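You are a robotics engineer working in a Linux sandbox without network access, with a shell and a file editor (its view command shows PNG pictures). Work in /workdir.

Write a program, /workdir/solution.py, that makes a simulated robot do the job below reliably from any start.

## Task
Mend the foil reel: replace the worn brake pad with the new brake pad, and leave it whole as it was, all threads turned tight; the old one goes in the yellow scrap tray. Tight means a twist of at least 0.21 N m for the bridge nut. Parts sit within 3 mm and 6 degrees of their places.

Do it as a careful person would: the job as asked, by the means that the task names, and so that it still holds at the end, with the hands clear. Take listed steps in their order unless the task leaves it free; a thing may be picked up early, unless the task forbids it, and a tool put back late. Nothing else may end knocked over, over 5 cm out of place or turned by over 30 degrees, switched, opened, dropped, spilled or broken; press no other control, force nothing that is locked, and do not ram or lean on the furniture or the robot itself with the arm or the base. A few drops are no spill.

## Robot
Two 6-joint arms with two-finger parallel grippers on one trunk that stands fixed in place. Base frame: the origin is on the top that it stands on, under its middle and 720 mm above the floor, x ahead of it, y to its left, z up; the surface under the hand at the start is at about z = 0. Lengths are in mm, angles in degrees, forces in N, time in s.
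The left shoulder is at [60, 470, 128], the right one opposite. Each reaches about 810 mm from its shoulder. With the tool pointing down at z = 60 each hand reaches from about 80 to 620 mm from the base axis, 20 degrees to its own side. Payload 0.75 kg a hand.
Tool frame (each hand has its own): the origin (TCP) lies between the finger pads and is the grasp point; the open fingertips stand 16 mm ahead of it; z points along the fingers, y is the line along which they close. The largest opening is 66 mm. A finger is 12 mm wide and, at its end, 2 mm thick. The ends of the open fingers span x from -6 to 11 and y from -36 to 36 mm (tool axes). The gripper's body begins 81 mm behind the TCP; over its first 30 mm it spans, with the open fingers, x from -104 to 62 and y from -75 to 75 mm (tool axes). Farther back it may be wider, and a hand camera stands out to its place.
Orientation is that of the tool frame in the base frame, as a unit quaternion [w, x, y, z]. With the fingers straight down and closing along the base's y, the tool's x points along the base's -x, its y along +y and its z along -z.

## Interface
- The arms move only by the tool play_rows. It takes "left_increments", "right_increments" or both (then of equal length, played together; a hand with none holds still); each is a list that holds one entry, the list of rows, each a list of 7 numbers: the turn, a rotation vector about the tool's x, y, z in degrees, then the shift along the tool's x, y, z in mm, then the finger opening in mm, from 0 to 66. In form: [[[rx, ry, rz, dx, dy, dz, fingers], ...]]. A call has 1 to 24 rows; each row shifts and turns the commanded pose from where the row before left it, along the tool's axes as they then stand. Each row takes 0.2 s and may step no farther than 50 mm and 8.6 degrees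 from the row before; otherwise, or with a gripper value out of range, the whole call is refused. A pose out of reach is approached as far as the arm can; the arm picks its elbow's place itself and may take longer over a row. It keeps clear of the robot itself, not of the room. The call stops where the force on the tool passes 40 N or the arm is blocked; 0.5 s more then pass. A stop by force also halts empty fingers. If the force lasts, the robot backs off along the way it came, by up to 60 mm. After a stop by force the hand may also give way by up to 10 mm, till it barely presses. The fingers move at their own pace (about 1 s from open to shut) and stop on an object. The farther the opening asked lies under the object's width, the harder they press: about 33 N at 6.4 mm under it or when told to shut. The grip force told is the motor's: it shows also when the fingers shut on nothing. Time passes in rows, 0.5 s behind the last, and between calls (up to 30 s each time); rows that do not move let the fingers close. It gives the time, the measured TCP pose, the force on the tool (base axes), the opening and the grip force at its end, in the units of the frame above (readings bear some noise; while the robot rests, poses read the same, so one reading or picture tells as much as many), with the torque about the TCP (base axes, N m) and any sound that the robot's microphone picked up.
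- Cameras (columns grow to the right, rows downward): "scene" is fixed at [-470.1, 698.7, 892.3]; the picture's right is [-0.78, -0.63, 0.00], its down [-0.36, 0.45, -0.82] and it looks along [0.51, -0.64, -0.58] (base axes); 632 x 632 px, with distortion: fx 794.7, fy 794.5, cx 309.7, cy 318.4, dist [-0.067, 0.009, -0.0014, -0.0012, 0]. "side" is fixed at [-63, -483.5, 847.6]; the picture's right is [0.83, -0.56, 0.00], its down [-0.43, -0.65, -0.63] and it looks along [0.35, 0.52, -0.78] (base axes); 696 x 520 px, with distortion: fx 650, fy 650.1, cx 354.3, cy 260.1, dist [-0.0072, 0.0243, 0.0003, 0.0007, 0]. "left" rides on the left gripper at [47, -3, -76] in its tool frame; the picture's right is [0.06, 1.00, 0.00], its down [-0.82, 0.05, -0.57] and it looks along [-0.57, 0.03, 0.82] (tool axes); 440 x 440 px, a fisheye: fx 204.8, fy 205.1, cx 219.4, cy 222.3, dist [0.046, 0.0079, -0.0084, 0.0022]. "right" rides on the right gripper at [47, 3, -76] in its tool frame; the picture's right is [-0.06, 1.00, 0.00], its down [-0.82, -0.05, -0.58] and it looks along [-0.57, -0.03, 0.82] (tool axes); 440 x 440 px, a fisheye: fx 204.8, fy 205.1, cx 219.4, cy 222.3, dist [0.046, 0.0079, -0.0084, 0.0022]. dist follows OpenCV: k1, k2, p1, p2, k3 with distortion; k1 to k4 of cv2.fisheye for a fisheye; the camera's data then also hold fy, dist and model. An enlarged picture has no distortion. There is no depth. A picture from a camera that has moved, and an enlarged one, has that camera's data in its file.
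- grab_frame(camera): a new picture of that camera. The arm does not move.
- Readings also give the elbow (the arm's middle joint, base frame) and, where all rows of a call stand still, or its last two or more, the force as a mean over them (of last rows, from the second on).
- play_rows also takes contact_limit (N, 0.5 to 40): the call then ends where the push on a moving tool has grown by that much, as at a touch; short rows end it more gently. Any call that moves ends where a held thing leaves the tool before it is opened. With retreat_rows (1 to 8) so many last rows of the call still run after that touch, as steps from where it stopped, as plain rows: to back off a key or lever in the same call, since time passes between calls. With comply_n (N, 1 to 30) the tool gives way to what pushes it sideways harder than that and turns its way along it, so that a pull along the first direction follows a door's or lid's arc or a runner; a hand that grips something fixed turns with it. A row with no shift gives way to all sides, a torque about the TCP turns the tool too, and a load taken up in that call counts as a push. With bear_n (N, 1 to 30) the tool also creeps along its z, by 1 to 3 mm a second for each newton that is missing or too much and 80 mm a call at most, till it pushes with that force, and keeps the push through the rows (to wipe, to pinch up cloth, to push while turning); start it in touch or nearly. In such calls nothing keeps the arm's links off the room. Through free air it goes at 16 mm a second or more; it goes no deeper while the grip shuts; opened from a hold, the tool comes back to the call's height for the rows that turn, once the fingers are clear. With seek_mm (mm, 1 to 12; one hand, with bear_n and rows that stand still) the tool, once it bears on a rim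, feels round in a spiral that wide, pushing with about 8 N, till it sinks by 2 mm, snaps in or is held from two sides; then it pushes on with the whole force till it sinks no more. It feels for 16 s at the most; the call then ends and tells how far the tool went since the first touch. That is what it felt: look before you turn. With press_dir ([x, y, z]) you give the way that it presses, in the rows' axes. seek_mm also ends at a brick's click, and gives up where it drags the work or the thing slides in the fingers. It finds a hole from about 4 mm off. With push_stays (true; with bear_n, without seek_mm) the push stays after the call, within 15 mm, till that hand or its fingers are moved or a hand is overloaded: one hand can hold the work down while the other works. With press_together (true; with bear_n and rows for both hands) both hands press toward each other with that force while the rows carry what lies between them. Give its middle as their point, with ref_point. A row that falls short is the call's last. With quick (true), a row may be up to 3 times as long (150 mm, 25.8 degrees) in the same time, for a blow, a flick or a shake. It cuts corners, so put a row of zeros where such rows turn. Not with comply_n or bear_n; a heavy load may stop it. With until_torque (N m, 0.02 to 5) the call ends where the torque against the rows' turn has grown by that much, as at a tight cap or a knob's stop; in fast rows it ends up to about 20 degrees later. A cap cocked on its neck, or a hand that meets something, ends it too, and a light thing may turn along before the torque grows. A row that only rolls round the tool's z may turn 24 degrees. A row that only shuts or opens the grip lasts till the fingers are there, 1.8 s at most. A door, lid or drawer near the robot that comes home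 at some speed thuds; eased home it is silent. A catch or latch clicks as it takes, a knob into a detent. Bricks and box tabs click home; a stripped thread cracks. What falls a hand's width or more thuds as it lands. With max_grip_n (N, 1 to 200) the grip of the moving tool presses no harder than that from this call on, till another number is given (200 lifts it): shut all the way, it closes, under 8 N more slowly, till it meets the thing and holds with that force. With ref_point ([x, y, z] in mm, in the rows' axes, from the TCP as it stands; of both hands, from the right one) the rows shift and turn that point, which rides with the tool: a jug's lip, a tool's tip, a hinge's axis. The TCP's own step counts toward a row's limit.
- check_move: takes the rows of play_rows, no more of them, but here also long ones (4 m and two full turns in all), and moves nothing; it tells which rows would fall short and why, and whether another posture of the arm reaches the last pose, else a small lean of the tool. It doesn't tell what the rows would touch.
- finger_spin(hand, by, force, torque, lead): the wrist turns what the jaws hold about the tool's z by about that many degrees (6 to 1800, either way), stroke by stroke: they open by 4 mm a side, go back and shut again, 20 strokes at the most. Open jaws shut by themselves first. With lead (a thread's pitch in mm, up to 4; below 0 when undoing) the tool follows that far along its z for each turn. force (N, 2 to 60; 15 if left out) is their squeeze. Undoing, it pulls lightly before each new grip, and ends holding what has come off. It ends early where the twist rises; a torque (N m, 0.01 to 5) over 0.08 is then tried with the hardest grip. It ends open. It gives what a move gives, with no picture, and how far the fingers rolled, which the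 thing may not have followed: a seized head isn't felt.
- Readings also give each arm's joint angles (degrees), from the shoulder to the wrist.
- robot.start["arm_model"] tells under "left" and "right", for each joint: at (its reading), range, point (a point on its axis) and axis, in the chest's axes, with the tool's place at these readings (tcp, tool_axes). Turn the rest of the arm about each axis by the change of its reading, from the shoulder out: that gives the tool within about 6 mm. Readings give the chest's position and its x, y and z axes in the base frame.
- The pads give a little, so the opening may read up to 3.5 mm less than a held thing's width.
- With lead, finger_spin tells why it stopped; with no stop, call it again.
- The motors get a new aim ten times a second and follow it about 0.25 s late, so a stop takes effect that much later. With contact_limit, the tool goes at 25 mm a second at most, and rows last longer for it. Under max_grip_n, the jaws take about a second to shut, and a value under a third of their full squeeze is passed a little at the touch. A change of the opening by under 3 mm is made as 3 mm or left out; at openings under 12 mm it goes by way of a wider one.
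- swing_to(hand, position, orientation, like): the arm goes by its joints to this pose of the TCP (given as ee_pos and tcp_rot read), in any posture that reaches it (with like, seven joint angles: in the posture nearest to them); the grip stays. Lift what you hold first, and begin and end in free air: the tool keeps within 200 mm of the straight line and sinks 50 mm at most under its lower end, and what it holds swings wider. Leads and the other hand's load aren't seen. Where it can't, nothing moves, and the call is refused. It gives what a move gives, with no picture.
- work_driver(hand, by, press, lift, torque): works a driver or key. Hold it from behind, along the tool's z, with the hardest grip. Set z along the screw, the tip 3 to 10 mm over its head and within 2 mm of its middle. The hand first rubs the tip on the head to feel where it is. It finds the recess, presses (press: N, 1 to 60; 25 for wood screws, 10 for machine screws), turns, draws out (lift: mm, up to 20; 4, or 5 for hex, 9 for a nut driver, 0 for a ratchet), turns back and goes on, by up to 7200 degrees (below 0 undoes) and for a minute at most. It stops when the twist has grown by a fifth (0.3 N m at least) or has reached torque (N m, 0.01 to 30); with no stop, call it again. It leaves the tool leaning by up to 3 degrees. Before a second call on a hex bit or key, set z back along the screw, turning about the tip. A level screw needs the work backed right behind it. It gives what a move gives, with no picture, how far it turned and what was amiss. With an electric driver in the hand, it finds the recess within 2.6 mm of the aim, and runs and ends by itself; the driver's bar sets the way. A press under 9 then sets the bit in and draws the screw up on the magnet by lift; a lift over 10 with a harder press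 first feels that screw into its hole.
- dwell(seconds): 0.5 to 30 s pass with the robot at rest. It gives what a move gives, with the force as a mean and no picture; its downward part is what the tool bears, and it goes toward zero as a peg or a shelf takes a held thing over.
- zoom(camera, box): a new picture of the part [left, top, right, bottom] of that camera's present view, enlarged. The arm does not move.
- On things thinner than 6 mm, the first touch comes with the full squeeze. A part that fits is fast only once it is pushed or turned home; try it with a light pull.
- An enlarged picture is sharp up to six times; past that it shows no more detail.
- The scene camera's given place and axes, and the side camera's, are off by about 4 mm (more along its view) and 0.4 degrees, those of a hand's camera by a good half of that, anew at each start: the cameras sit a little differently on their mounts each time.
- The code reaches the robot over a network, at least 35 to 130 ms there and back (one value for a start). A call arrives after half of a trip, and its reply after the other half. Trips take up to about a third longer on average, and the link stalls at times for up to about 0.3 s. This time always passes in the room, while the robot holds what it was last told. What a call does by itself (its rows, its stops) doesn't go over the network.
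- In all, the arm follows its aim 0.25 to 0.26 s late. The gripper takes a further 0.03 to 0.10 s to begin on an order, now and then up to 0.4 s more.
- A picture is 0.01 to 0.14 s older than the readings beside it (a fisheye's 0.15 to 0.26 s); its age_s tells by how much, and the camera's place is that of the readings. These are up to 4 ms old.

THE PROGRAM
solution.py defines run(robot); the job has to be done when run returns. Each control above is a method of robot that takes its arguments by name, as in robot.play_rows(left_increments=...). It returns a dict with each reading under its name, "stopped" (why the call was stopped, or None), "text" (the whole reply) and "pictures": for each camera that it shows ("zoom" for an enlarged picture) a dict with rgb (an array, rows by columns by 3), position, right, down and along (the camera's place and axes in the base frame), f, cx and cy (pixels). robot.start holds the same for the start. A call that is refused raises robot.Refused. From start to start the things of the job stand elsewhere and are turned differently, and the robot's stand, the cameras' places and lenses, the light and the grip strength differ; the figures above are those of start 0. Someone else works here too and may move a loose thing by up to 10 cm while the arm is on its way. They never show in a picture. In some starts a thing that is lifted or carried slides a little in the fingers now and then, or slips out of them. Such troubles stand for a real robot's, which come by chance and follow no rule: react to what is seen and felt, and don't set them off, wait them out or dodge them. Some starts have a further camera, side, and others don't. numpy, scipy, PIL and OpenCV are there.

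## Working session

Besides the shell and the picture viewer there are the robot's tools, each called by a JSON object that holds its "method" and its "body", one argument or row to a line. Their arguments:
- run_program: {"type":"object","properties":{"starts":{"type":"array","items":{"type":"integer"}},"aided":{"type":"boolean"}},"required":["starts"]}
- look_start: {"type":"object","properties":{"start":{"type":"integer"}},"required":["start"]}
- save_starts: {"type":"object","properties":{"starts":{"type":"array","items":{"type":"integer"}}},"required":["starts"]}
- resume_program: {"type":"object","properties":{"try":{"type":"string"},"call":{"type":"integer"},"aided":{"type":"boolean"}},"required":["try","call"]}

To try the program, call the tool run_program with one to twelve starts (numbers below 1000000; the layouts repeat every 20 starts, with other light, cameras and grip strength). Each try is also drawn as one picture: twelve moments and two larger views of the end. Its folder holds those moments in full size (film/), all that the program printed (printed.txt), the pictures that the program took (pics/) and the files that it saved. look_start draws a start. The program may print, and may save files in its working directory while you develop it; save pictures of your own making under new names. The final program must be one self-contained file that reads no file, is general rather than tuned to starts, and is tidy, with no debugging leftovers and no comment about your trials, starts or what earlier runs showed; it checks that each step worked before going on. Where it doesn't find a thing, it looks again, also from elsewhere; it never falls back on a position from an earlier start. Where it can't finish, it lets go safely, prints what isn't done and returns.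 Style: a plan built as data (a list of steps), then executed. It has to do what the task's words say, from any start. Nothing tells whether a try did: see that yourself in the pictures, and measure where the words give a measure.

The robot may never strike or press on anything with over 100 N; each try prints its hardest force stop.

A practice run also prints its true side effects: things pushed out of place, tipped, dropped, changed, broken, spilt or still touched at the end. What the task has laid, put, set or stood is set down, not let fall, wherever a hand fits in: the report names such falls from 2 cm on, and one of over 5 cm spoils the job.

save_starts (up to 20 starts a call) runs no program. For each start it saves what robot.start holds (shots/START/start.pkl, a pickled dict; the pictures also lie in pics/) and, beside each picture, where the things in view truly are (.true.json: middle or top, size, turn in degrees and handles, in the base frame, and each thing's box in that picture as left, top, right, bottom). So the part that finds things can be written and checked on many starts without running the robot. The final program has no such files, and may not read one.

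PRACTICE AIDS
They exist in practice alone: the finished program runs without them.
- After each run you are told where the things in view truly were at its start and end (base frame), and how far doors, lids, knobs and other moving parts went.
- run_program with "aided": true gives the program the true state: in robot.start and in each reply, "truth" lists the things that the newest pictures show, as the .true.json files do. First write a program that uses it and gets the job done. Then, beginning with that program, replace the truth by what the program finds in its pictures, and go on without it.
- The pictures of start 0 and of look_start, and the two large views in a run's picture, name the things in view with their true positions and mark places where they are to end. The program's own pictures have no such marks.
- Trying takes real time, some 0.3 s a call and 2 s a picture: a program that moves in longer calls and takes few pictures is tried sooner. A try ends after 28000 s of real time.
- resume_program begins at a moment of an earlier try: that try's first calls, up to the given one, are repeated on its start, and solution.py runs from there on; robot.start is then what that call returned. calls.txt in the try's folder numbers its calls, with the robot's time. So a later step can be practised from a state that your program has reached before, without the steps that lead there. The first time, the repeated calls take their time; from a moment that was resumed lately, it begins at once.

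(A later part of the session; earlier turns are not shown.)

{"method": "run_program", "body": {
  "starts": [119,102,115,112,100,111,108,114],
  "aided": true
}}

```text
start 119: the program ran to its end; ended at 1824 s after 916 calls; force stops 0; side effects: none; picture: runs/023_start119/film.png
truly, at the start (base frame, mm): new brake pad middle [172.0, 193.0, 5.0], turned -96.0 degrees; reel hub middle [130.0, 0.0, 54.0], turned -90.0 degrees; narrow foil roll middle [130.0, 0.0, 57.0], turned -90.0 degrees; reel flange middle [130.0, 0.0, 89.0], turned -90.0 degrees; brake spring middle [130.0, 0.0, 104.0], turned -90.0 degrees; bridge bar middle [130.0, 0.0, 117.0], turned -90.0 degrees; bridge nut middle [130.0, 80.0, 129.0], turned -90.0 degrees; bridge nut middle [130.0, -80.0, 129.0], turned -90.0 degrees; worn brake pad middle [130.0, 0.0, 23.0], turned -90.0 degrees; yellow scrap tray top [49.0, -178.0, 4.0], turned -101.0 degrees; leaflet middle [335.0, -86.0, 133.0], turned -83.0 degrees; yellow scrap tray middle [49.0, -178.0, 14.0], turned -101.0 degrees
truly, at the end (base frame, mm): new brake pad middle [130.0, 0.0, 23.0], turned -96.0 degrees; reel hub middle [130.0, 0.0, 54.0], turned -94.0 degrees; narrow foil roll middle [131.0, 0.0, 57.0], turned -90.0 degrees; reel flange middle [130.0, 1.0, 89.0], turned -70.0 degrees; brake spring middle [130.0, 1.0, 104.0], turned -88.0 degrees; bridge bar middle [130.0, 0.0, 117.0], turned -89.0 degrees; bridge nut middle [130.0, 80.0, 128.0], turned 0.0 degrees; bridge nut middle [130.0, -80.0, 128.0], turned -68.0 degrees; worn brake pad middle [49.0, -181.0, 9.0], turned -100.0 degrees; yellow scrap tray top [48.0, -180.0, 4.0], turned -101.0 degrees; leaflet middle [335.0, -86.0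, 133.0], turned -83.0 degrees; yellow scrap tray middle [48.0, -180.0, 14.0], turned -101.0 degrees
bring left nut table: the left arm was stopped in row 5 (left hand): the held thing left the tool
bring left nut table: the left arm was stopped in row 6 (left hand): the held thing left the tool
bring left nut table: the left arm was stopped in row 6 (left hand): the held thing left the tool
bring right nut table: the fingers do not hold the right nut
the left nut is tight at 0.33 N m
tighten left nut: the left nut is not down on the bar
the left nut is tight at 0.44 N m
the right nut is tight at 0.41 N m
tighten right nut: the right nut is not down on the bar
the right nut is tight at 0.39 N m
The reel is mended. cpu 83

start 102: the program ran to its end; ended at 1709 s after 916 calls; force stops 0; side effects: none; picture: runs/023_start102/film.png
truly, at the start (base frame, mm): new brake pad middle [170.0, 214.0, 5.0], turned 61.0 degrees; reel hub middle [130.0, 0.0, 54.0], turned -90.0 degrees; narrow foil roll middle [130.0, 0.0, 57.0], turned -90.0 degrees; reel flange middle [130.0, 0.0, 89.0], turned -90.0 degrees; brake spring middle [130.0, 0.0, 104.0], turned -90.0 degrees; bridge bar middle [130.0, 0.0, 117.0], turned -90.0 degrees; bridge nut middle [130.0, 80.0, 129.0], turned -90.0 degrees; bridge nut middle [130.0, -80.0, 129.0], turned -90.0 degrees; worn brake pad middle [130.0, 0.0, 23.0], turned -90.0 degrees; yellow scrap tray top [122.0, -198.0, 4.0], turned -162.0 degrees; leaflet middle [397.0, -55.0, 133.0], turned -90.0 degrees; yellow scrap tray middle [122.0, -198.0, 14.0], turned -162.0 degrees
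truly, at the end (base frame, mm): new brake pad middle [130.0, -1.0, 23.0], turned 59.0 degrees; reel hub middle [130.0, 0.0, 54.0], turned -85.0 degrees; narrow foil roll middle [131.0, -1.0, 57.0], turned -70.0 degrees; reel flange middle [130.0, 0.0, 89.0], turned -101.0 degrees; brake spring middle [130.0, 1.0, 104.0], turned -140.0 degrees; bridge bar middle [130.0, -1.0, 117.0], turned -90.0 degrees; bridge nut middle [130.0, 80.0, 128.0], turned 51.0 degrees; bridge nut middle [130.0, -80.0, 128.0], turned 43.0 degrees; worn brake pad middle [118.0, -197.0, 9.0], turned -162.0 degrees; yellow scrap tray top [118.0, -198.0, 4.0], turned -162.0 degrees; yellow scrap tray middle [118.0, -198.0, 14.0], turned -162.0 degrees; leaflet middle [397.0, -55.0, 133.0], turned -90.0 degrees
bring left nut table: the left arm was stopped in row 6 (left hand): the held thing left the tool
bring right nut table: the right arm was stopped in row 6 (right hand): the held thing left the tool
bring new pad reel: the new pad is not where it was
the left nut is tight at 0.41 N m
tighten left nut: the left nut is not down on the bar
the left nut is tight at 0.42 N m
the right nut is tight at 0.40 N m
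The reel is mended. cpu 58

start 115: the program ran to its end; ended at 3714 s after 1622 calls; force stops 0; side effects: none; picture: runs/023_start115/film.png
truly, at the start (base frame, mm): new brake pad middle [39.0, 197.0, 5.0], turned -27.0 degrees; reel hub middle [130.0, 50.0, 54.0], turned -90.0 degrees; narrow foil roll middle [130.0, 50.0, 57.0], turned -90.0 degrees; reel flange middle [130.0, 50.0, 89.0], turned -90.0 degrees; bridge bar middle [130.0, 50.0, 117.0], turned -90.0 degrees; bridge nut middle [130.0, 130.0, 129.0], turned -90.0 degrees; bridge nut middle [130.0, -30.0, 129.0], turned -90.0 degrees; worn brake pad middle [130.0, 50.0, 23.0], turned -90.0 degrees; yellow scrap tray top [58.0, -145.0, 4.0], turned -115.0 degrees
truly, at the end (base frame, mm): new brake pad middle [130.0, 50.0, 23.0], turned -17.0 degrees; reel hub middle [130.0, 50.0, 54.0], turned -98.0 degrees; narrow foil roll middle [130.0, 51.0, 57.0], turned -90.0 degrees; reel flange middle [130.0, 51.0, 89.0], turned -90.0 degrees; bridge bar middle [130.0, 49.0, 117.0], turned -90.0 degrees; bridge nut middle [130.0, 130.0, 128.0], turned -83.0 degrees; bridge nut middle [130.0, -30.0, 128.0], turned -128.0 degrees; worn brake pad middle [62.0, -149.0, 9.0], turned -116.0 degrees; yellow scrap tray top [55.0, -147.0, 4.0], turned -116.0 degrees; yellow scrap tray middle [55.0, -147.0, 14.0], turned -116.0 degrees; leaflet middle [361.0, 33.0, 133.0], turned -77.0 degrees
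bring left nut table: the left arm was stopped in row 4 (left hand): the held thing left the tool
bring left nut table: the left arm was stopped in row 1 (left hand): the held thing left the tool
bring left nut table: the left arm was stopped in row 6 (left hand): the held thing left the tool
the left nut is tight at 0.34 N m
tighten left nut: the left nut is not down on the bar
the left nut is tight at 0.26 N m
the right nut is tight at 0.31 N m
tighten right nut: the right nut is not down on the bar
tighten right nut: the right nut is not where it was
tighten right nut: the right arm was stopped in row 4 (right hand): the held thing left the tool
tighten right nut: the right arm was stopped in row 4 (right hand): the held thing left the tool
tighten right nut: the right arm was stopped in row 4 (right hand): the held thing left the tool
tighten right nut: the right arm was stopped in row 4 (right hand): the held thing left the tool
tighten right nut: the right arm was stopped in row 4 (right hand): the held thing left the tool
tighten right nut: the right arm was stopped in row 4 (right hand): the held thing left the tool
Not done: tighten right nut; rest
bring right nut table: the right nut has left the fingers
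bring right nut table: the right nut is nowhere to be seen
bring right nut table: the right nut is nowhere to be seen
bring right nut table: the right nut is nowhere to be seen
bring right nut table: the right nut is nowhere to be seen
bring right nut table: the right nut is nowhere to be seen
bring right nut table: the right nut is nowhere to be seen
bring right nut table: the right nut is nowhere to be seen

start 112: the program ran to its end; ended at 1040 s after 641 calls; force stops 0; side effects: none; picture: runs/023_start112/film.png
truly, at the start (base frame, mm): new brake pad middle [509.0, 40.0, 5.0], turned 89.0 degrees; reel hub middle [380.0, 50.0, 54.0], turned -90.0 degrees; narrow foil roll middle [380.0, 50.0, 57.0], turned -90.0 degrees; reel flange middle [380.0, 50.0, 89.0], turned -90.0 degrees; bridge bar middle [380.0, 50.0, 117.0], turned -90.0 degrees; bridge nut middle [380.0, 130.0, 129.0], turned -90.0 degrees; bridge nut middle [380.0, -30.0, 129.0], turned -90.0 degrees; worn brake pad middle [380.0, 50.0, 23.0], turned -90.0 degrees; yellow scrap tray top [346.0, -207.0, 4.0], turned -53.0 degrees; yellow scrap tray middle [346.0, -207.0, 14.0], turned -53.0 degrees; leaflet middle [656.0, 53.0, 133.0], turned -87.0 degrees
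truly, at the end (base frame, mm): new brake pad middle [380.0, 50.0, 23.0], turned 119.0 degrees; reel hub middle [380.0, 50.0, 54.0], turned -88.0 degrees; narrow foil roll middle [380.0, 50.0, 57.0], turned -90.0 degrees; reel flange middle [380.0, 50.0, 89.0], turned -91.0 degrees; bridge bar middle [380.0, 50.0, 117.0], turned -90.0 degrees; bridge nut middle [380.0, 130.0, 128.0], turned -99.0 degrees; bridge nut middle [380.0, -30.0, 128.0], turned 173.0 degrees; worn brake pad middle [343.0, -207.0, 9.0], turned 106.0 degrees; yellow scrap tray top [346.0, -207.0, 4.0], turned -53.0 degrees; yellow scrap tray middle [346.0, -207.0, 14.0], turned -53.0 degrees
the left nut is tight at 0.42 N m
the right nut is tight at 0.51 N m
The reel is mended. cpu 44

start 100: the program ran to its end; ended at 1037 s after 640 calls; force stops 0; side effects: none; picture: runs/023_start100/film.png
truly, at the start (base frame, mm): new brake pad middle [307.0, 183.0, 5.0], turned 70.0 degrees; reel hub middle [280.0, -50.0, 54.0], turned -90.0 degrees; narrow foil roll middle [280.0, -50.0, 57.0], turned -90.0 degrees; reel flange middle [280.0, -50.0, 89.0], turned -90.0 degrees; brake spring middle [280.0, -50.0, 104.0], turned -90.0 degrees; bridge bar middle [280.0, -50.0, 117.0], turned -90.0 degrees; bridge nut middle [280.0, 30.0, 129.0], turned -90.0 degrees; bridge nut middle [280.0, -130.0, 129.0], turned -90.0 degrees; worn brake pad middle [280.0, -50.0, 23.0], turned -90.0 degrees; yellow scrap tray top [162.0, -169.0, 4.0], turned -60.0 degrees; yellow scrap tray middle [162.0, -169.0, 14.0], turned -60.0 degrees; leaflet middle [505.0, -58.0, 133.0], turned -86.0 degrees
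truly, at the end (base frame, mm): new brake pad middle [280.0, -50.0, 23.0], turned -49.0 degrees; reel hub middle [280.0, -50.0, 54.0], turned -92.0 degrees; narrow foil roll middle [280.0, -50.0, 57.0], turned -90.0 degrees; reel flange middle [280.0, -50.0, 89.0], turned -86.0 degrees; brake spring middle [280.0, -49.0, 104.0], turned -90.0 degrees; bridge bar middle [280.0, -50.0, 117.0], turned -90.0 degrees; bridge nut middle [280.0, 30.0, 128.0], turned -68.0 degrees; bridge nut middle [280.0, -130.0, 128.0], turned 157.0 degrees; worn brake pad middle [165.0, -171.0, 9.0], turned 109.0 degrees; yellow scrap tray top [163.0, -173.0, 4.0], turned -60.0 degrees; yellow scrap tray middle [163.0, -173.0, 14.0], turned -60.0 degrees; leaflet middle [505.0, -58.0, 133.0], turned -86.0 degrees
bring hub reel: the hub is not where it was
the left nut is tight at 0.38 N m
the right nut is tight at 0.44 N m
The reel is mended. cpu 51

start 111: the program ran to its end; ended at 1516 s after 836 calls; force stops 0; side effects: none; picture: runs/023_start111/film.png
truly, at the start (base frame, mm): new brake pad middle [425.0, 246.0, 5.0], turned 99.0 degrees; reel hub middle [230.0, 50.0, 54.0], turned -90.0 degrees; narrow foil roll middle [230.0, 50.0, 57.0], turned -90.0 degrees; reel flange middle [230.0, 50.0, 89.0], turned -90.0 degrees; brake spring middle [230.0, 50.0, 104.0], turned -90.0 degrees; bridge bar middle [230.0, 50.0, 117.0], turned -90.0 degrees; bridge nut middle [230.0, 130.0, 129.0], turned -90.0 degrees; bridge nut middle [230.0, -30.0, 129.0], turned -90.0 degrees; worn brake pad middle [230.0, 50.0, 23.0], turned -90.0 degrees; yellow scrap tray top [147.0, -157.0, 4.0], turned -122.0 degrees; leaflet middle [505.0, -45.0, 133.0],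 turned -92.0 degrees; yellow scrap tray middle [147.0, -157.0, 14.0], turned -122.0 degrees
truly, at the end (base frame, mm): new brake pad middle [230.0, 50.0, 23.0], turned 97.0 degrees; reel hub middle [230.0, 50.0, 54.0], turned -91.0 degrees; narrow foil roll middle [229.0, 51.0, 57.0], turned -89.0 degrees; reel flange middle [230.0, 50.0, 89.0], turned -91.0 degrees; brake spring middle [229.0, 50.0, 104.0], turned -90.0 degrees; bridge bar middle [231.0, 49.0, 117.0], turned -90.0 degrees; bridge nut middle [230.0, 130.0, 128.0], turned -144.0 degrees; bridge nut middle [230.0, -30.0, 128.0], turned 162.0 degrees; worn brake pad middle [146.0, -162.0, 9.0], turned -42.0 degrees; yellow scrap tray top [144.0, -159.0, 4.0], turned -122.0 degrees; yellow scrap tray middle [144.0, -159.0, 14.0], turned -122.0 degrees; leaflet middle [505.0, -45.0, 133.0], turned -92.0 degrees
survey: the reel is nowhere to be seen
survey: the reel is nowhere to be seen
survey: the reel is nowhere to be seen
bring foil roll table: the left arm was stopped in row 9 (left hand): the held thing left the tool
bring hub table: the left arm was stopped in row 7 (left hand): the held thing left the tool
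the left nut is tight at 0.41 N m
the right nut is tight at 0.31 N m
The reel is mended. cpu 260

start 108: the program ran to its end; ended at 1069 s after 635 calls; force stops 0; side effects: none; picture: runs/023_start108/film.png
truly, at the start (base frame, mm): new brake pad middle [189.0, 117.0, 5.0], turned 22.0 degrees; reel hub middle [180.0, -50.0, 54.0], turned -90.0 degrees; narrow foil roll middle [180.0, -50.0, 57.0], turned -90.0 degrees; reel flange middle [180.0, -50.0, 89.0], turned -90.0 degrees; brake spring middle [180.0, -50.0, 104.0], turned -90.0 degrees; bridge bar middle [180.0, -50.0, 117.0], turned -90.0 degrees; bridge nut middle [180.0, 30.0, 129.0], turned -90.0 degrees; bridge nut middle [180.0, -130.0, 129.0], turned -90.0 degrees; worn brake pad middle [180.0, -50.0, 23.0], turned -90.0 degrees; yellow scrap tray top [132.0, -276.0, 4.0], turned -96.0 degrees; leaflet middle [397.0, -76.0, 133.0], turned -89.0 degrees; yellow scrap tray middle [132.0, -276.0, 14.0], turned -96.0 degrees
truly, at the end (base frame, mm): new brake pad middle [180.0, -51.0, 23.0], turned 98.0 degrees; reel hub middle [180.0, -50.0, 54.0], turned -70.0 degrees; narrow foil roll middle [180.0, -50.0, 57.0], turned -76.0 degrees; reel flange middle [180.0, -50.0, 89.0], turned -70.0 degrees; brake spring middle [180.0, -49.0, 104.0], turned -89.0 degrees; bridge bar middle [180.0, -50.0, 117.0], turned -90.0 degrees; bridge nut middle [180.0, 30.0, 128.0], turned 151.0 degrees; bridge nut middle [180.0, -130.0, 128.0], turned 70.0 degrees; worn brake pad middle [130.0, -278.0, 9.0], turned -96.0 degrees; yellow scrap tray top [130.0, -278.0, 4.0], turned -96.0 degrees; yellow scrap tray middle [130.0, -278.0, 14.0], turned -96.0 degrees; leaflet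 middle [397.0, -76.0, 133.0], turned -89.0 degrees
bring right nut table: the right arm was stopped in row 6 (right hand): the held thing left the tool
bring flange reel: the flange is not where it was
bring flange reel: the left arm has no free way
bring flange reel: the left arm has no free way
the left nut is tight at 0.30 N m
the right nut is tight at 0.39 N m
The reel is mended. cpu 81

start 114: the program ran to its end; ended at 1108 s after 725 calls; force stops 0; side effects: none; picture: runs/023_start114/film.png
truly, at the start (base frame, mm): new brake pad middle [291.0, -18.0, 5.0], turned 24.0 degrees; reel hub middle [180.0, 0.0, 54.0], turned -90.0 degrees; narrow foil roll middle [180.0, 0.0, 57.0], turned -90.0 degrees; reel flange middle [180.0, 0.0, 89.0], turned -90.0 degrees; brake spring middle [180.0, 0.0, 104.0], turned -90.0 degrees; bridge bar middle [180.0, 0.0, 117.0], turned -90.0 degrees; bridge nut middle [180.0, 80.0, 129.0], turned -90.0 degrees; bridge nut middle [180.0, -80.0, 129.0], turned -90.0 degrees; worn brake pad middle [180.0, 0.0, 23.0], turned -90.0 degrees; yellow scrap tray top [240.0, -247.0, 4.0], turned -111.0 degrees; leaflet middle [441.0, -3.0, 133.0], turned -90.0 degrees; yellow scrap tray middle [240.0, -247.0, 14.0], turned -111.0 degrees
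truly, at the end (base frame, mm): new brake pad middle [180.0, 0.0, 23.0], turned 74.0 degrees; reel hub middle [180.0, 0.0, 54.0], turned -91.0 degrees; narrow foil roll middle [179.0, 0.0, 57.0], turned -90.0 degrees; reel flange middle [180.0, 0.0, 89.0], turned -91.0 degrees; brake spring middle [179.0, 0.0, 104.0], turned -90.0 degrees; bridge bar middle [180.0, -1.0, 117.0], turned -90.0 degrees; bridge nut middle [180.0, 80.0, 128.0], turned -145.0 degrees; bridge nut middle [180.0, -80.0, 128.0], turned 67.0 degrees; worn brake pad middle [242.0, -245.0, 9.0], turned -111.0 degrees; yellow scrap tray top [240.0, -246.0, 4.0], turned -111.0 degrees; yellow scrap tray middle [240.0, -246.0, 14.0], turned -111.0 degrees
bring new pad reel: the new pad is not home
bring new pad reel: the left arm was stopped in row 9 (left hand): the held thing left the tool
bring bridge bar reel: the bridge bar is not where it was
the left nut is tight at 0.44 N m
the right nut is tight at 0.33 N m
The reel is mended. cpu 48
```

```bash
cd /workdir; for s in 119 102 115 108; do echo "== $s"; grep -B4 -A7 'left the tool\|do not hold' runs/023_start$s/log.txt | grep -v ' way \| learn ' | cut -c1-210 | head -48; done
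```

```text
== 119
#89 pull 10 1.74
#93 clamp left nut 26.70 26.60
#94 turn 110 True 109.67 129.26 [-0.2 0.5 0.2 0.3 -0.0 -0.0] 26.60 -0.16 [3.2, -6.6, 0.2] T[([130.0, 80.0, 134.0], 0.0, 0), ([130.0, -80.0, 129.0], -90.0, 0)]
#95 pull 10 2.57
#96 PRINT bring left nut table: the left arm was stopped in row 5 (left hand): the held thing left the tool
#98 sweep left nut left 110 21.00 [74.9 20.6 76.0 9.2 99.6 -142.5] [74.8 -3.3 108.2 11.2 57.4 -38.7]
#102 sight left nut [0.2 -0.5 -1.7 -0.0 0.1 0.0] [132.0 76.2 127.6 -0.0 0.1 -0.0] T[([130.0, 80.0, 134.0], 3.0, 0), ([130.0, -80.0, 129.0], -90.0, 0)] sup 0.63 n 73
#109 clamp left nut 26.20 32.50
#110 turn 110 True 110.01 127.97 [0.1 0.6 -1.6 -0.4 0.3 0.0] 26.20 -0.10 [3.1, -12.9, -1.4] T[([130.0, 80.0, 134.0], 113.0, 0), ([130.0, -80.0, 129.0], -90.0, 0)]
#114 clamp left nut 26.80 32.00
#115 turn 110 True 109.84 128.35 [0.5 1.1 -0.5 0.1 0.0 -0.0] 26.80 -0.16 [4.1, -7.0, 0.5] T[([130.0, 80.0, 135.0], -137.0, 0), ([130.0, -80.0, 129.0], -90.0, 0)]
#118 clamp left nut 26.60 32.20
#119 turn 110 True 109.65 128.74 [0.0 1.0 0.5 0.2 -0.0 -0.0] 26.20 -0.15 [2.9, -8.6, 0.2] T[([130.0, 80.0, 135.0], -30.0, 0), ([130.0, -80.0, 129.0], -90.0, 0)]
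#120 pull 10 2.17
#121 PRINT bring left nut table: the left arm was stopped in row 6 (left hand): the held thing left the tool
#123 sweep left nut left 100 21.00 [73.6 18.9 78.5 11.6 96.9 45.8] [74.7 -3.2 108.1 11.4 57.5 141.2]
#125 sight left nut [-0.7 -0.1 2.2 0.1 0.2 0.0] [131.1 76.6 131.0 0.1 0.2 -0.0] T[([130.0, 80.0, 135.0], -23.0, 0), ([130.0, -80.0, 129.0], -90.0, 0)] sup 0.72 n 63
#133 clamp left nut 26.60 33.00
#134 turn 100 True 100.04 130.00 [0.3 1.0 1.5 -0.1 0.0 -0.0] 26.60 -0.15 [4.5, -8.9, -0.4] T[([130.0, 80.0, 135.0], 77.0, 0), ([130.0, -80.0, 129.0], -90.0, 0)]
#135 pull 10 0.68
#140 clamp left nut 26.70 32.80
#141 turn 100 True 100.08 130.00 [0.3 1.1 0.6 0.6 0.2 -0.0] 26.60 -0.15 [2.1, -2.0, 0.5] T[([130.0, 80.0, 136.0], -177.0, 0), ([130.0, -80.0, 129.0], -90.0, 0)]
#142 pull 10 2.56
#143 PRINT bring left nut table: the left arm was stopped in row 6 (left hand): the held thing left the tool
#145 sweep left nut left 100 21.00 [73.6 18.9 78.6 11.6 96.8 -134.3] [74.7 -3.2 108.1 11.3 57.6 -38.8]
#148 sight left nut [0.0 -0.3 -0.5 -0.1 -0.0 0.0] [131.9 76.4 129.5 -0.1 -0.0 -0.0] T[([130.0, 80.0, 136.0], -179.0, 0), ([130.0, -80.0, 129.0], -90.0, 0)] sup 0.59 n 73
#156 clamp left nut 27.00 26.90
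#157 turn 100 True 100.49 129.81 [-0.3 1.0 1.0 -0.7 -0.1 -0.0] 27.00 -0.16 [2.6, -10.1, 0.1] T[([130.0, 80.0, 137.0], -79.0, 0), ([130.0, -80.0, 129.0], -90.0, 0)]
#158 pull 10 7.59
--
#173 sight right nut [-0.2 0.2 4.5 0.2 -0.0 0.0] [131.5 -83.1 126.5 0.2 -0.0 -0.0] T[([277.0, 221.0, 7.0], 31.0, 0), ([130.0, -80.0, 129.0], -90.0, 0)] sup 0.65 n 64
#181 clamp right nut 26.10 32.50
#182 turn 130 True 129.80 126.94 [-0.7 0.5 0.8 -0.4 0.1 -0.0] 26.10 -0.12 [-1.5, -10.2, 4.4] T[([277.0, 221.0, 7.0], 31.0, 0), ([130.0, -80.0, 129.0], 37.0, 0)]
#185 clamp right nut 19.10 0.10
#185 PRINT bring right nut table: the fingers do not hold the right nut
#187 sweep right nut right 130 21.00 [74.5 -5.1 109.4 12.0 56.6 -25.1] [74.6 21.3 73.9 10.3 103.3 -150.0]
#190 sight right nut [-0.5 -0.6 -4.1 0.0 -0.0 0.0] [131.2 -83.9 122.8 0.0 -0.0 -0.0] T[([277.0, 221.0, 7.0], 31.0, 0), ([130.0, -80.0, 129.0], 35.0, 0)] sup 0.57 n 42
#196 clamp right nut 26.60 32.80
#197 turn 130 True 129.46 123.28 [0.2 1.5 -0.3 -0.1 -0.0 -0.0] 26.20 -0.11 [-1.7, -8.5, -0.2] T[([277.0, 221.0, 7.0], 31.0, 0), ([130.0, -80.0, 129.0], 161.0, 0)]
#200 clamp right nut 26.80 32.60
== 102
#106 pull 10 1.51
#111 clamp left nut 26.90 32.40
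#112 turn 110 True 109.62 129.14 [0.0 0.5 0.3 0.3 -0.3 0.0] 26.90 -0.17 [2.8, -6.0, 0.0] T[([130.0, 80.0, 135.0], -137.0, 0), ([130.0, -80.0, 129.0], -90.0, 0)]
#113 pull 10 2.46
#114 PRINT bring left nut table: the left arm was stopped in row 6 (left hand): the held thing left the tool
#115 sweep left nut left 110 21.00 [74.7 19.8 76.2 11.5 98.3 -146.5] [74.5 -4.0 108.2 13.8 56.3 -42.9]
#119 sight left nut [-0.1 0.0 -0.6 -0.2 -0.1 0.0] [135.4 82.3 128.5 -0.2 -0.1 0.2] T[([130.0, 80.0, 135.0], -133.0, 0), ([130.0, -80.0, 129.0], -90.0, 0)] sup 0.62 n 73
#126 clamp left nut 26.90 32.50
#127 turn 110 True 109.96 128.91 [-0.2 0.8 -1.1 -0.5 0.2 -0.0] 26.90 -0.12 [4.4, -10.0, -0.9] T[([130.0, 80.0, 135.0], -23.0, 0), ([130.0, -80.0, 129.0], -90.0, 0)]
#128 pull 10 0.17
--
#215 pull 10 0.41
#222 clamp right nut 26.90 32.70
#223 turn 130 True 129.83 130.00 [-1.1 -1.7 -1.3 -1.0 0.9 0.0] 26.70 -0.13 [-5.3, -16.7, 0.2] T[([278.0, 237.0, 7.0], 60.0, 0), ([130.0, -80.0, 133.0], -16.0, 0)]
#224 pull 10 2.72
#225 PRINT bring right nut table: the right arm was stopped in row 6 (right hand): the held thing left the tool
#227 sweep right nut right 130 26.00 [74.3 -7.3 113.4 14.4 49.6 -34.8] [74.6 25.0 69.4 11.2 107.6 -156.4]
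#229 sight right nut [-0.4 -0.1 -3.8 -0.0 -0.1 -0.0] [135.6 -77.8 126.2 -0.0 -0.1 0.2] T[([278.0, 237.0, 7.0], 60.0, 0), ([130.0, -80.0, 132.0], -23.0, 0)] sup 0.55 n 73
#239 clamp right nut 26.90 26.90
#240 turn 130 True 130.05 126.61 [-0.7 -1.0 -1.8 -0.5 0.0 -0.0] 26.90 -0.11 [-3.5, -12.0, 0.4] T[([278.0, 237.0, 7.0], 60.0, 0), ([130.0, -80.0, 133.0], 106.0, 0)]
#243 clamp right nut 26.70 32.20
== 115
#80 clamp left nut 26.20 32.60
#81 turn 130 True 129.93 128.08 [-0.1 -0.2 0.3 -0.2 -0.3 -0.0] 26.20 -0.11 [3.4, -8.3, 0.1] T[([130.0, 130.0, 133.0], 124.0, 0), ([130.0, -30.0, 129.0], -90.0, 0)]
#86 clamp left nut 26.80 32.10
#87 turn 130 True 130.02 128.54 [0.1 0.6 1.3 0.3 -0.1 0.0] 26.80 -0.11 [2.9, -9.3, -0.6] T[([130.0, 130.0, 133.0], -107.0, 0), ([130.0, -30.0, 129.0], -90.0, 0)]
#88 PRINT bring left nut table: the left arm was stopped in row 4 (left hand): the held thing left the tool
#90 sweep left nut left 130 14.00 [74.9 8.0 91.9 4.2 93.9 -155.5] [74.7 -9.4 112.7 5.2 65.3 -27.6]
#93 sight left nut [0.6 -0.7 -0.2 0.2 0.2 0.0] [133.8 137.4 128.3 0.2 0.2 0.0] T[([130.0, 130.0, 133.0], -112.0, 0), ([130.0, -30.0, 129.0], -90.0, 0)] sup 0.66 n 72
#99 clamp left nut 27.00 26.60
#100 turn 130 True 129.76 128.79 [-0.4 -0.1 0.2 -0.5 0.2 0.0] 27.00 -0.10 [2.3, -5.7, 0.9] T[([130.0, 130.0, 134.0], 17.0, 0), ([130.0, -30.0, 129.0], -90.0, 0)]
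#101 pull 10 0.97
--
#108 pull 10 1.56
#114 clamp left nut 26.20 32.70
#115 turn 130 True 130.07 129.69 [-0.1 1.1 2.2 -0.4 0.2 0.0] 26.00 -0.12 [2.7, -4.9, 1.9] T[([130.0, 130.0, 135.0], -80.0, 0), ([130.0, -30.0, 129.0], -90.0, 0)]
#116 pull 10 2.34
#117 PRINT bring left nut table: the left arm was stopped in row 1 (left hand): the held thing left the tool
#119 sweep left nut left 120 14.00 [73.7 7.2 93.0 6.2 92.7 33.0] [74.7 -9.4 112.7 5.2 65.2 152.3]
#121 sight left nut [-0.6 0.2 0.5 -0.2 -0.2 -0.0] [132.6 138.3 130.2 -0.2 -0.2 0.0] T[([130.0, 130.0, 135.0], -79.0, 0), ([130.0, -30.0, 129.0], -90.0, 0)] sup 0.68 n 68
#126 clamp left nut 26.40 32.60
#127 turn 120 True 120.10 130.00 [-0.3 0.2 -0.5 -0.3 -0.2 -0.0] 26.40 -0.08 [4.0, -9.7, 0.3] T[([130.0, 130.0, 135.0], 39.0, 0), ([130.0, -30.0, 129.0], -90.0, 0)]
#128 pull 10 0.38
#133 clamp left nut 26.20 32.60
#134 turn 120 True 119.91 130.00 [-0.3 0.2 -0.1 0.3 0.1 -0.0] 26.20 -0.10 [2.9, -9.4, -0.6] T[([130.0, 130.0, 136.0], 156.0, 0), ([130.0, -30.0, 129.0], -90.0, 0)]
#135 pull 10 2.84
#136 PRINT bring left nut table: the left arm was stopped in row 6 (left hand): the held thing left the tool
#137 sweep left nut left 120 14.00 [73.7 7.2 93.0 6.2 92.7 -147.0] [74.7 -9.4 112.6 5.2 65.4 -27.6]
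#140 sight left nut [0.5 -0.4 0.2 0.1 0.2 0.0] [133.8 137.7 130.2 0.1 0.2 0.0] T[([130.0, 130.0, 136.0], 157.0, 0), ([130.0, -30.0, 129.0], -90.0, 0)] sup 0.71 n 73
#147 clamp left nut 26.20 32.60
#148 turn 120 True 120.11 130.00 [-0.7 -0.4 1.4 -0.3 -0.3 -0.0] 26.20 -0.09 [3.1, -5.0, 0.6] T[([130.0, 130.0, 137.0], -84.0, 0), ([130.0, -30.0, 129.0], -90.0, 0)]
#149 pull 10 10.92
--
#942 sight right nut [0.4 1.5 1.7 -0.3 -0.6 -0.0] [132.9 -20.8 125.3 2.1 -2.2 0.0] T[([130.0, 130.0, 128.0], -83.0, 0), ([130.0, -30.0, 128.0], -128.0, 0)] sup 0.77 n 69
#944 sight right nut [-0.2 -0.4 -0.4 -0.3 -0.6 -0.0] [132.7 -21.2 124.9 1.7 -2.8 -0.0] T[([130.0, 130.0, 128.0], -83.0, 0), ([130.0, -30.0, 128.0], -128.0, 0)] sup 0.78 n 68
#947 at 0.26 [0.1 0.1 0.4 0.0 -0.1 0.1]
#948 clamp right nut 26.60 32.40
#949 PRINT tighten right nut: the right arm was stopped in row 4 (right hand): the held thing left the tool
#959 tip right nut [-0.5 -0.7 -5.7 1.7 -0.5 0.0] T[([130.0, 130.0, 128.0], -83.0, 0), ([130.0, -30.0, 128.0], -128.0, 0)] sup 0.65 n 71
#959 take right nut right 6.57 0 0.03 13.61 [73.5 17.8 77.7 16.0 87.1 68.7]
#961 sight right nut [-0.7 1.0 1.1 -0.1 -0.9 -0.0] [132.1 -21.6 125.4 1.6 -1.4 0.0] T[([130.0, 130.0, 128.0], -83.0, 0), ([130.0, -30.0, 128.0], -128.0, 0)] sup 0.78 n 68
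#963 sight right nut [0.3 0.2 -1.3 -0.3 -0.9 -0.0] [132.4 -21.4 124.2 1.3 -2.3 -0.0] T[([130.0, 130.0, 128.0], -83.0, 0), ([130.0, -30.0, 128.0], -128.0, 0)] sup 0.79 n 69
#966 at 0.55 [-0.4 0.2 -0.7 -0.1 -0.3 0.5]
#967 clamp right nut 26.40 33.20
#968 PRINT tighten right nut: the right arm was stopped in row 4 (right hand): the held thing left the tool
#978 tip right nut [-0.6 -0.5 -6.1 1.9 -1.2 -0.0] T[([130.0, 130.0, 128.0], -83.0, 0), ([130.0, -30.0, 128.0], -128.0, 0)] sup 0.68 n 71
#978 take right nut right 7.16 0 0.05 12.96 [73.8 17.6 77.9 15.4 86.6 69.0]
#980 sight right nut [0.1 1.1 0.8 -0.2 -0.4 -0.0] [132.8 -21.3 124.7 1.6 -1.6 0.0] T[([130.0, 130.0, 128.0], -83.0, 0), ([130.0, -30.0, 128.0], -128.0, 0)] sup 0.78 n 68
#982 sight right nut [-0.6 -0.2 -0.1 -0.4 -0.4 -0.0] [132.2 -21.4 124.6 1.2 -2.1 0.0] T[([130.0, 130.0, 128.0], -83.0, 0), ([130.0, -30.0, 128.0], -128.0, 0)] sup 0.76 n 68
#988 at 1.29 [-1.1 0.5 -0.7 0.0 0.2 0.1]
== 108
#114 turn 320 True 319.25 127.64 [0.8 0.4 2.2 0.3 -0.3 0.0] 26.20 -0.10 [2.4, 4.5, -0.6] T[([136.0, 220.0, 7.0], -101.0, 0), ([180.0, -130.0, 134.0], 64.0, 0)]
#118 clamp right nut 26.90 33.20
#119 turn 320 True 318.93 128.75 [0.2 -0.2 0.7 -0.0 0.1 0.0] 26.90 -0.16 [-0.7, -1.8, 3.2] T[([136.0, 220.0, 7.0], -101.0, 0), ([180.0, -130.0, 135.0], 23.0, 0)]
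#120 pull 10 2.31
#121 PRINT bring right nut table: the right arm was stopped in row 6 (right hand): the held thing left the tool
#123 sweep right nut right 310 0.00 [71.5 1.4 99.6 -2.2 78.9 151.6] [71.5 1.4 99.6 -2.3 78.9 -158.4]
#126 sight right nut [-0.1 0.2 0.0 -0.0 0.0 0.0] [179.6 -129.9 128.8 -0.0 0.0 -0.1] T[([136.0, 220.0, 7.0], -101.0, 0), ([180.0, -130.0, 135.0], 34.0, 0)] sup 0.62 n 72
#135 clamp right nut 26.90 27.40
#136 turn 310 True 309.46 129.87 [0.8 0.3 0.5 0.1 -0.2 0.0] 26.90 -0.08 [3.2, 5.9, -0.1] T[([136.0, 220.0, 7.0], -101.0, 0), ([180.0, -130.0, 136.0], -18.0, 0)]
#137 pull 10 8.41
#139 load right nut [0.4 -0.0 -0.2 0.0 1.1 -0.0] [178.3 -135.3 147.5 1.0 -0.0 -130.7] T[([136.0, 220.0, 7.0], -101.0, 0), ([178.0, -135.0, 153.0], -18.0, 1)] sup 0.66 n 65
```

```bash
cd /workdir; ls; ls dev dev/src runs | head -150; wc -l dev/src/*.py; nproc
```

```text
dev
lay.py
pics
runs
shots
solution.py
start0
dev:
__pycache__
ba.py
bias.py
build.py
cal1.pkl
cal1.py
cal2.pkl
cal2.py
cal3.py
cal4.py
cal5.py
fing.py
fing2.py
fing3.py
h.py
handpic.py
handpic2.py
k0.py
lf.py
lib.py
lib_old.py
m0.py
mounts.pkl
plot.py
pm.py
seq.py
src
src_022
src_old
sv.py
tail.py
tp.py
tri.py
ts.py
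v0.py
w1.py
x1.py

dev/src:
a_geo.py
b_see.py
c_models.py
d_arm.py
e_plan.py
f_job.py

runs:
002_start1
003_start1
004_start1
005_start10
005_start2
005_start4
005_start9
006_start1
006_start6
006_start8
006_start9
007_start11
007_start14
007_start2
007_start7
008_start2
008_start7
009_start2
010_start3
010_start6
011_start6
012_start6
013_start6
014_start6
015_start6
016_start6
017_start6
018_start6
019_start6
020_start6
021_start6
022_start0
022_start12
022_start19
022_start6
023_start100
023_start102
023_start108
023_start111
023_start112
023_start114
023_start115
023_start119
  173 dev/src/a_geo.py
  257 dev/src/b_see.py
  172 dev/src/c_models.py
  296 dev/src/d_arm.py
  232 dev/src/e_plan.py
  469 dev/src/f_job.py
 1599 total
2
```

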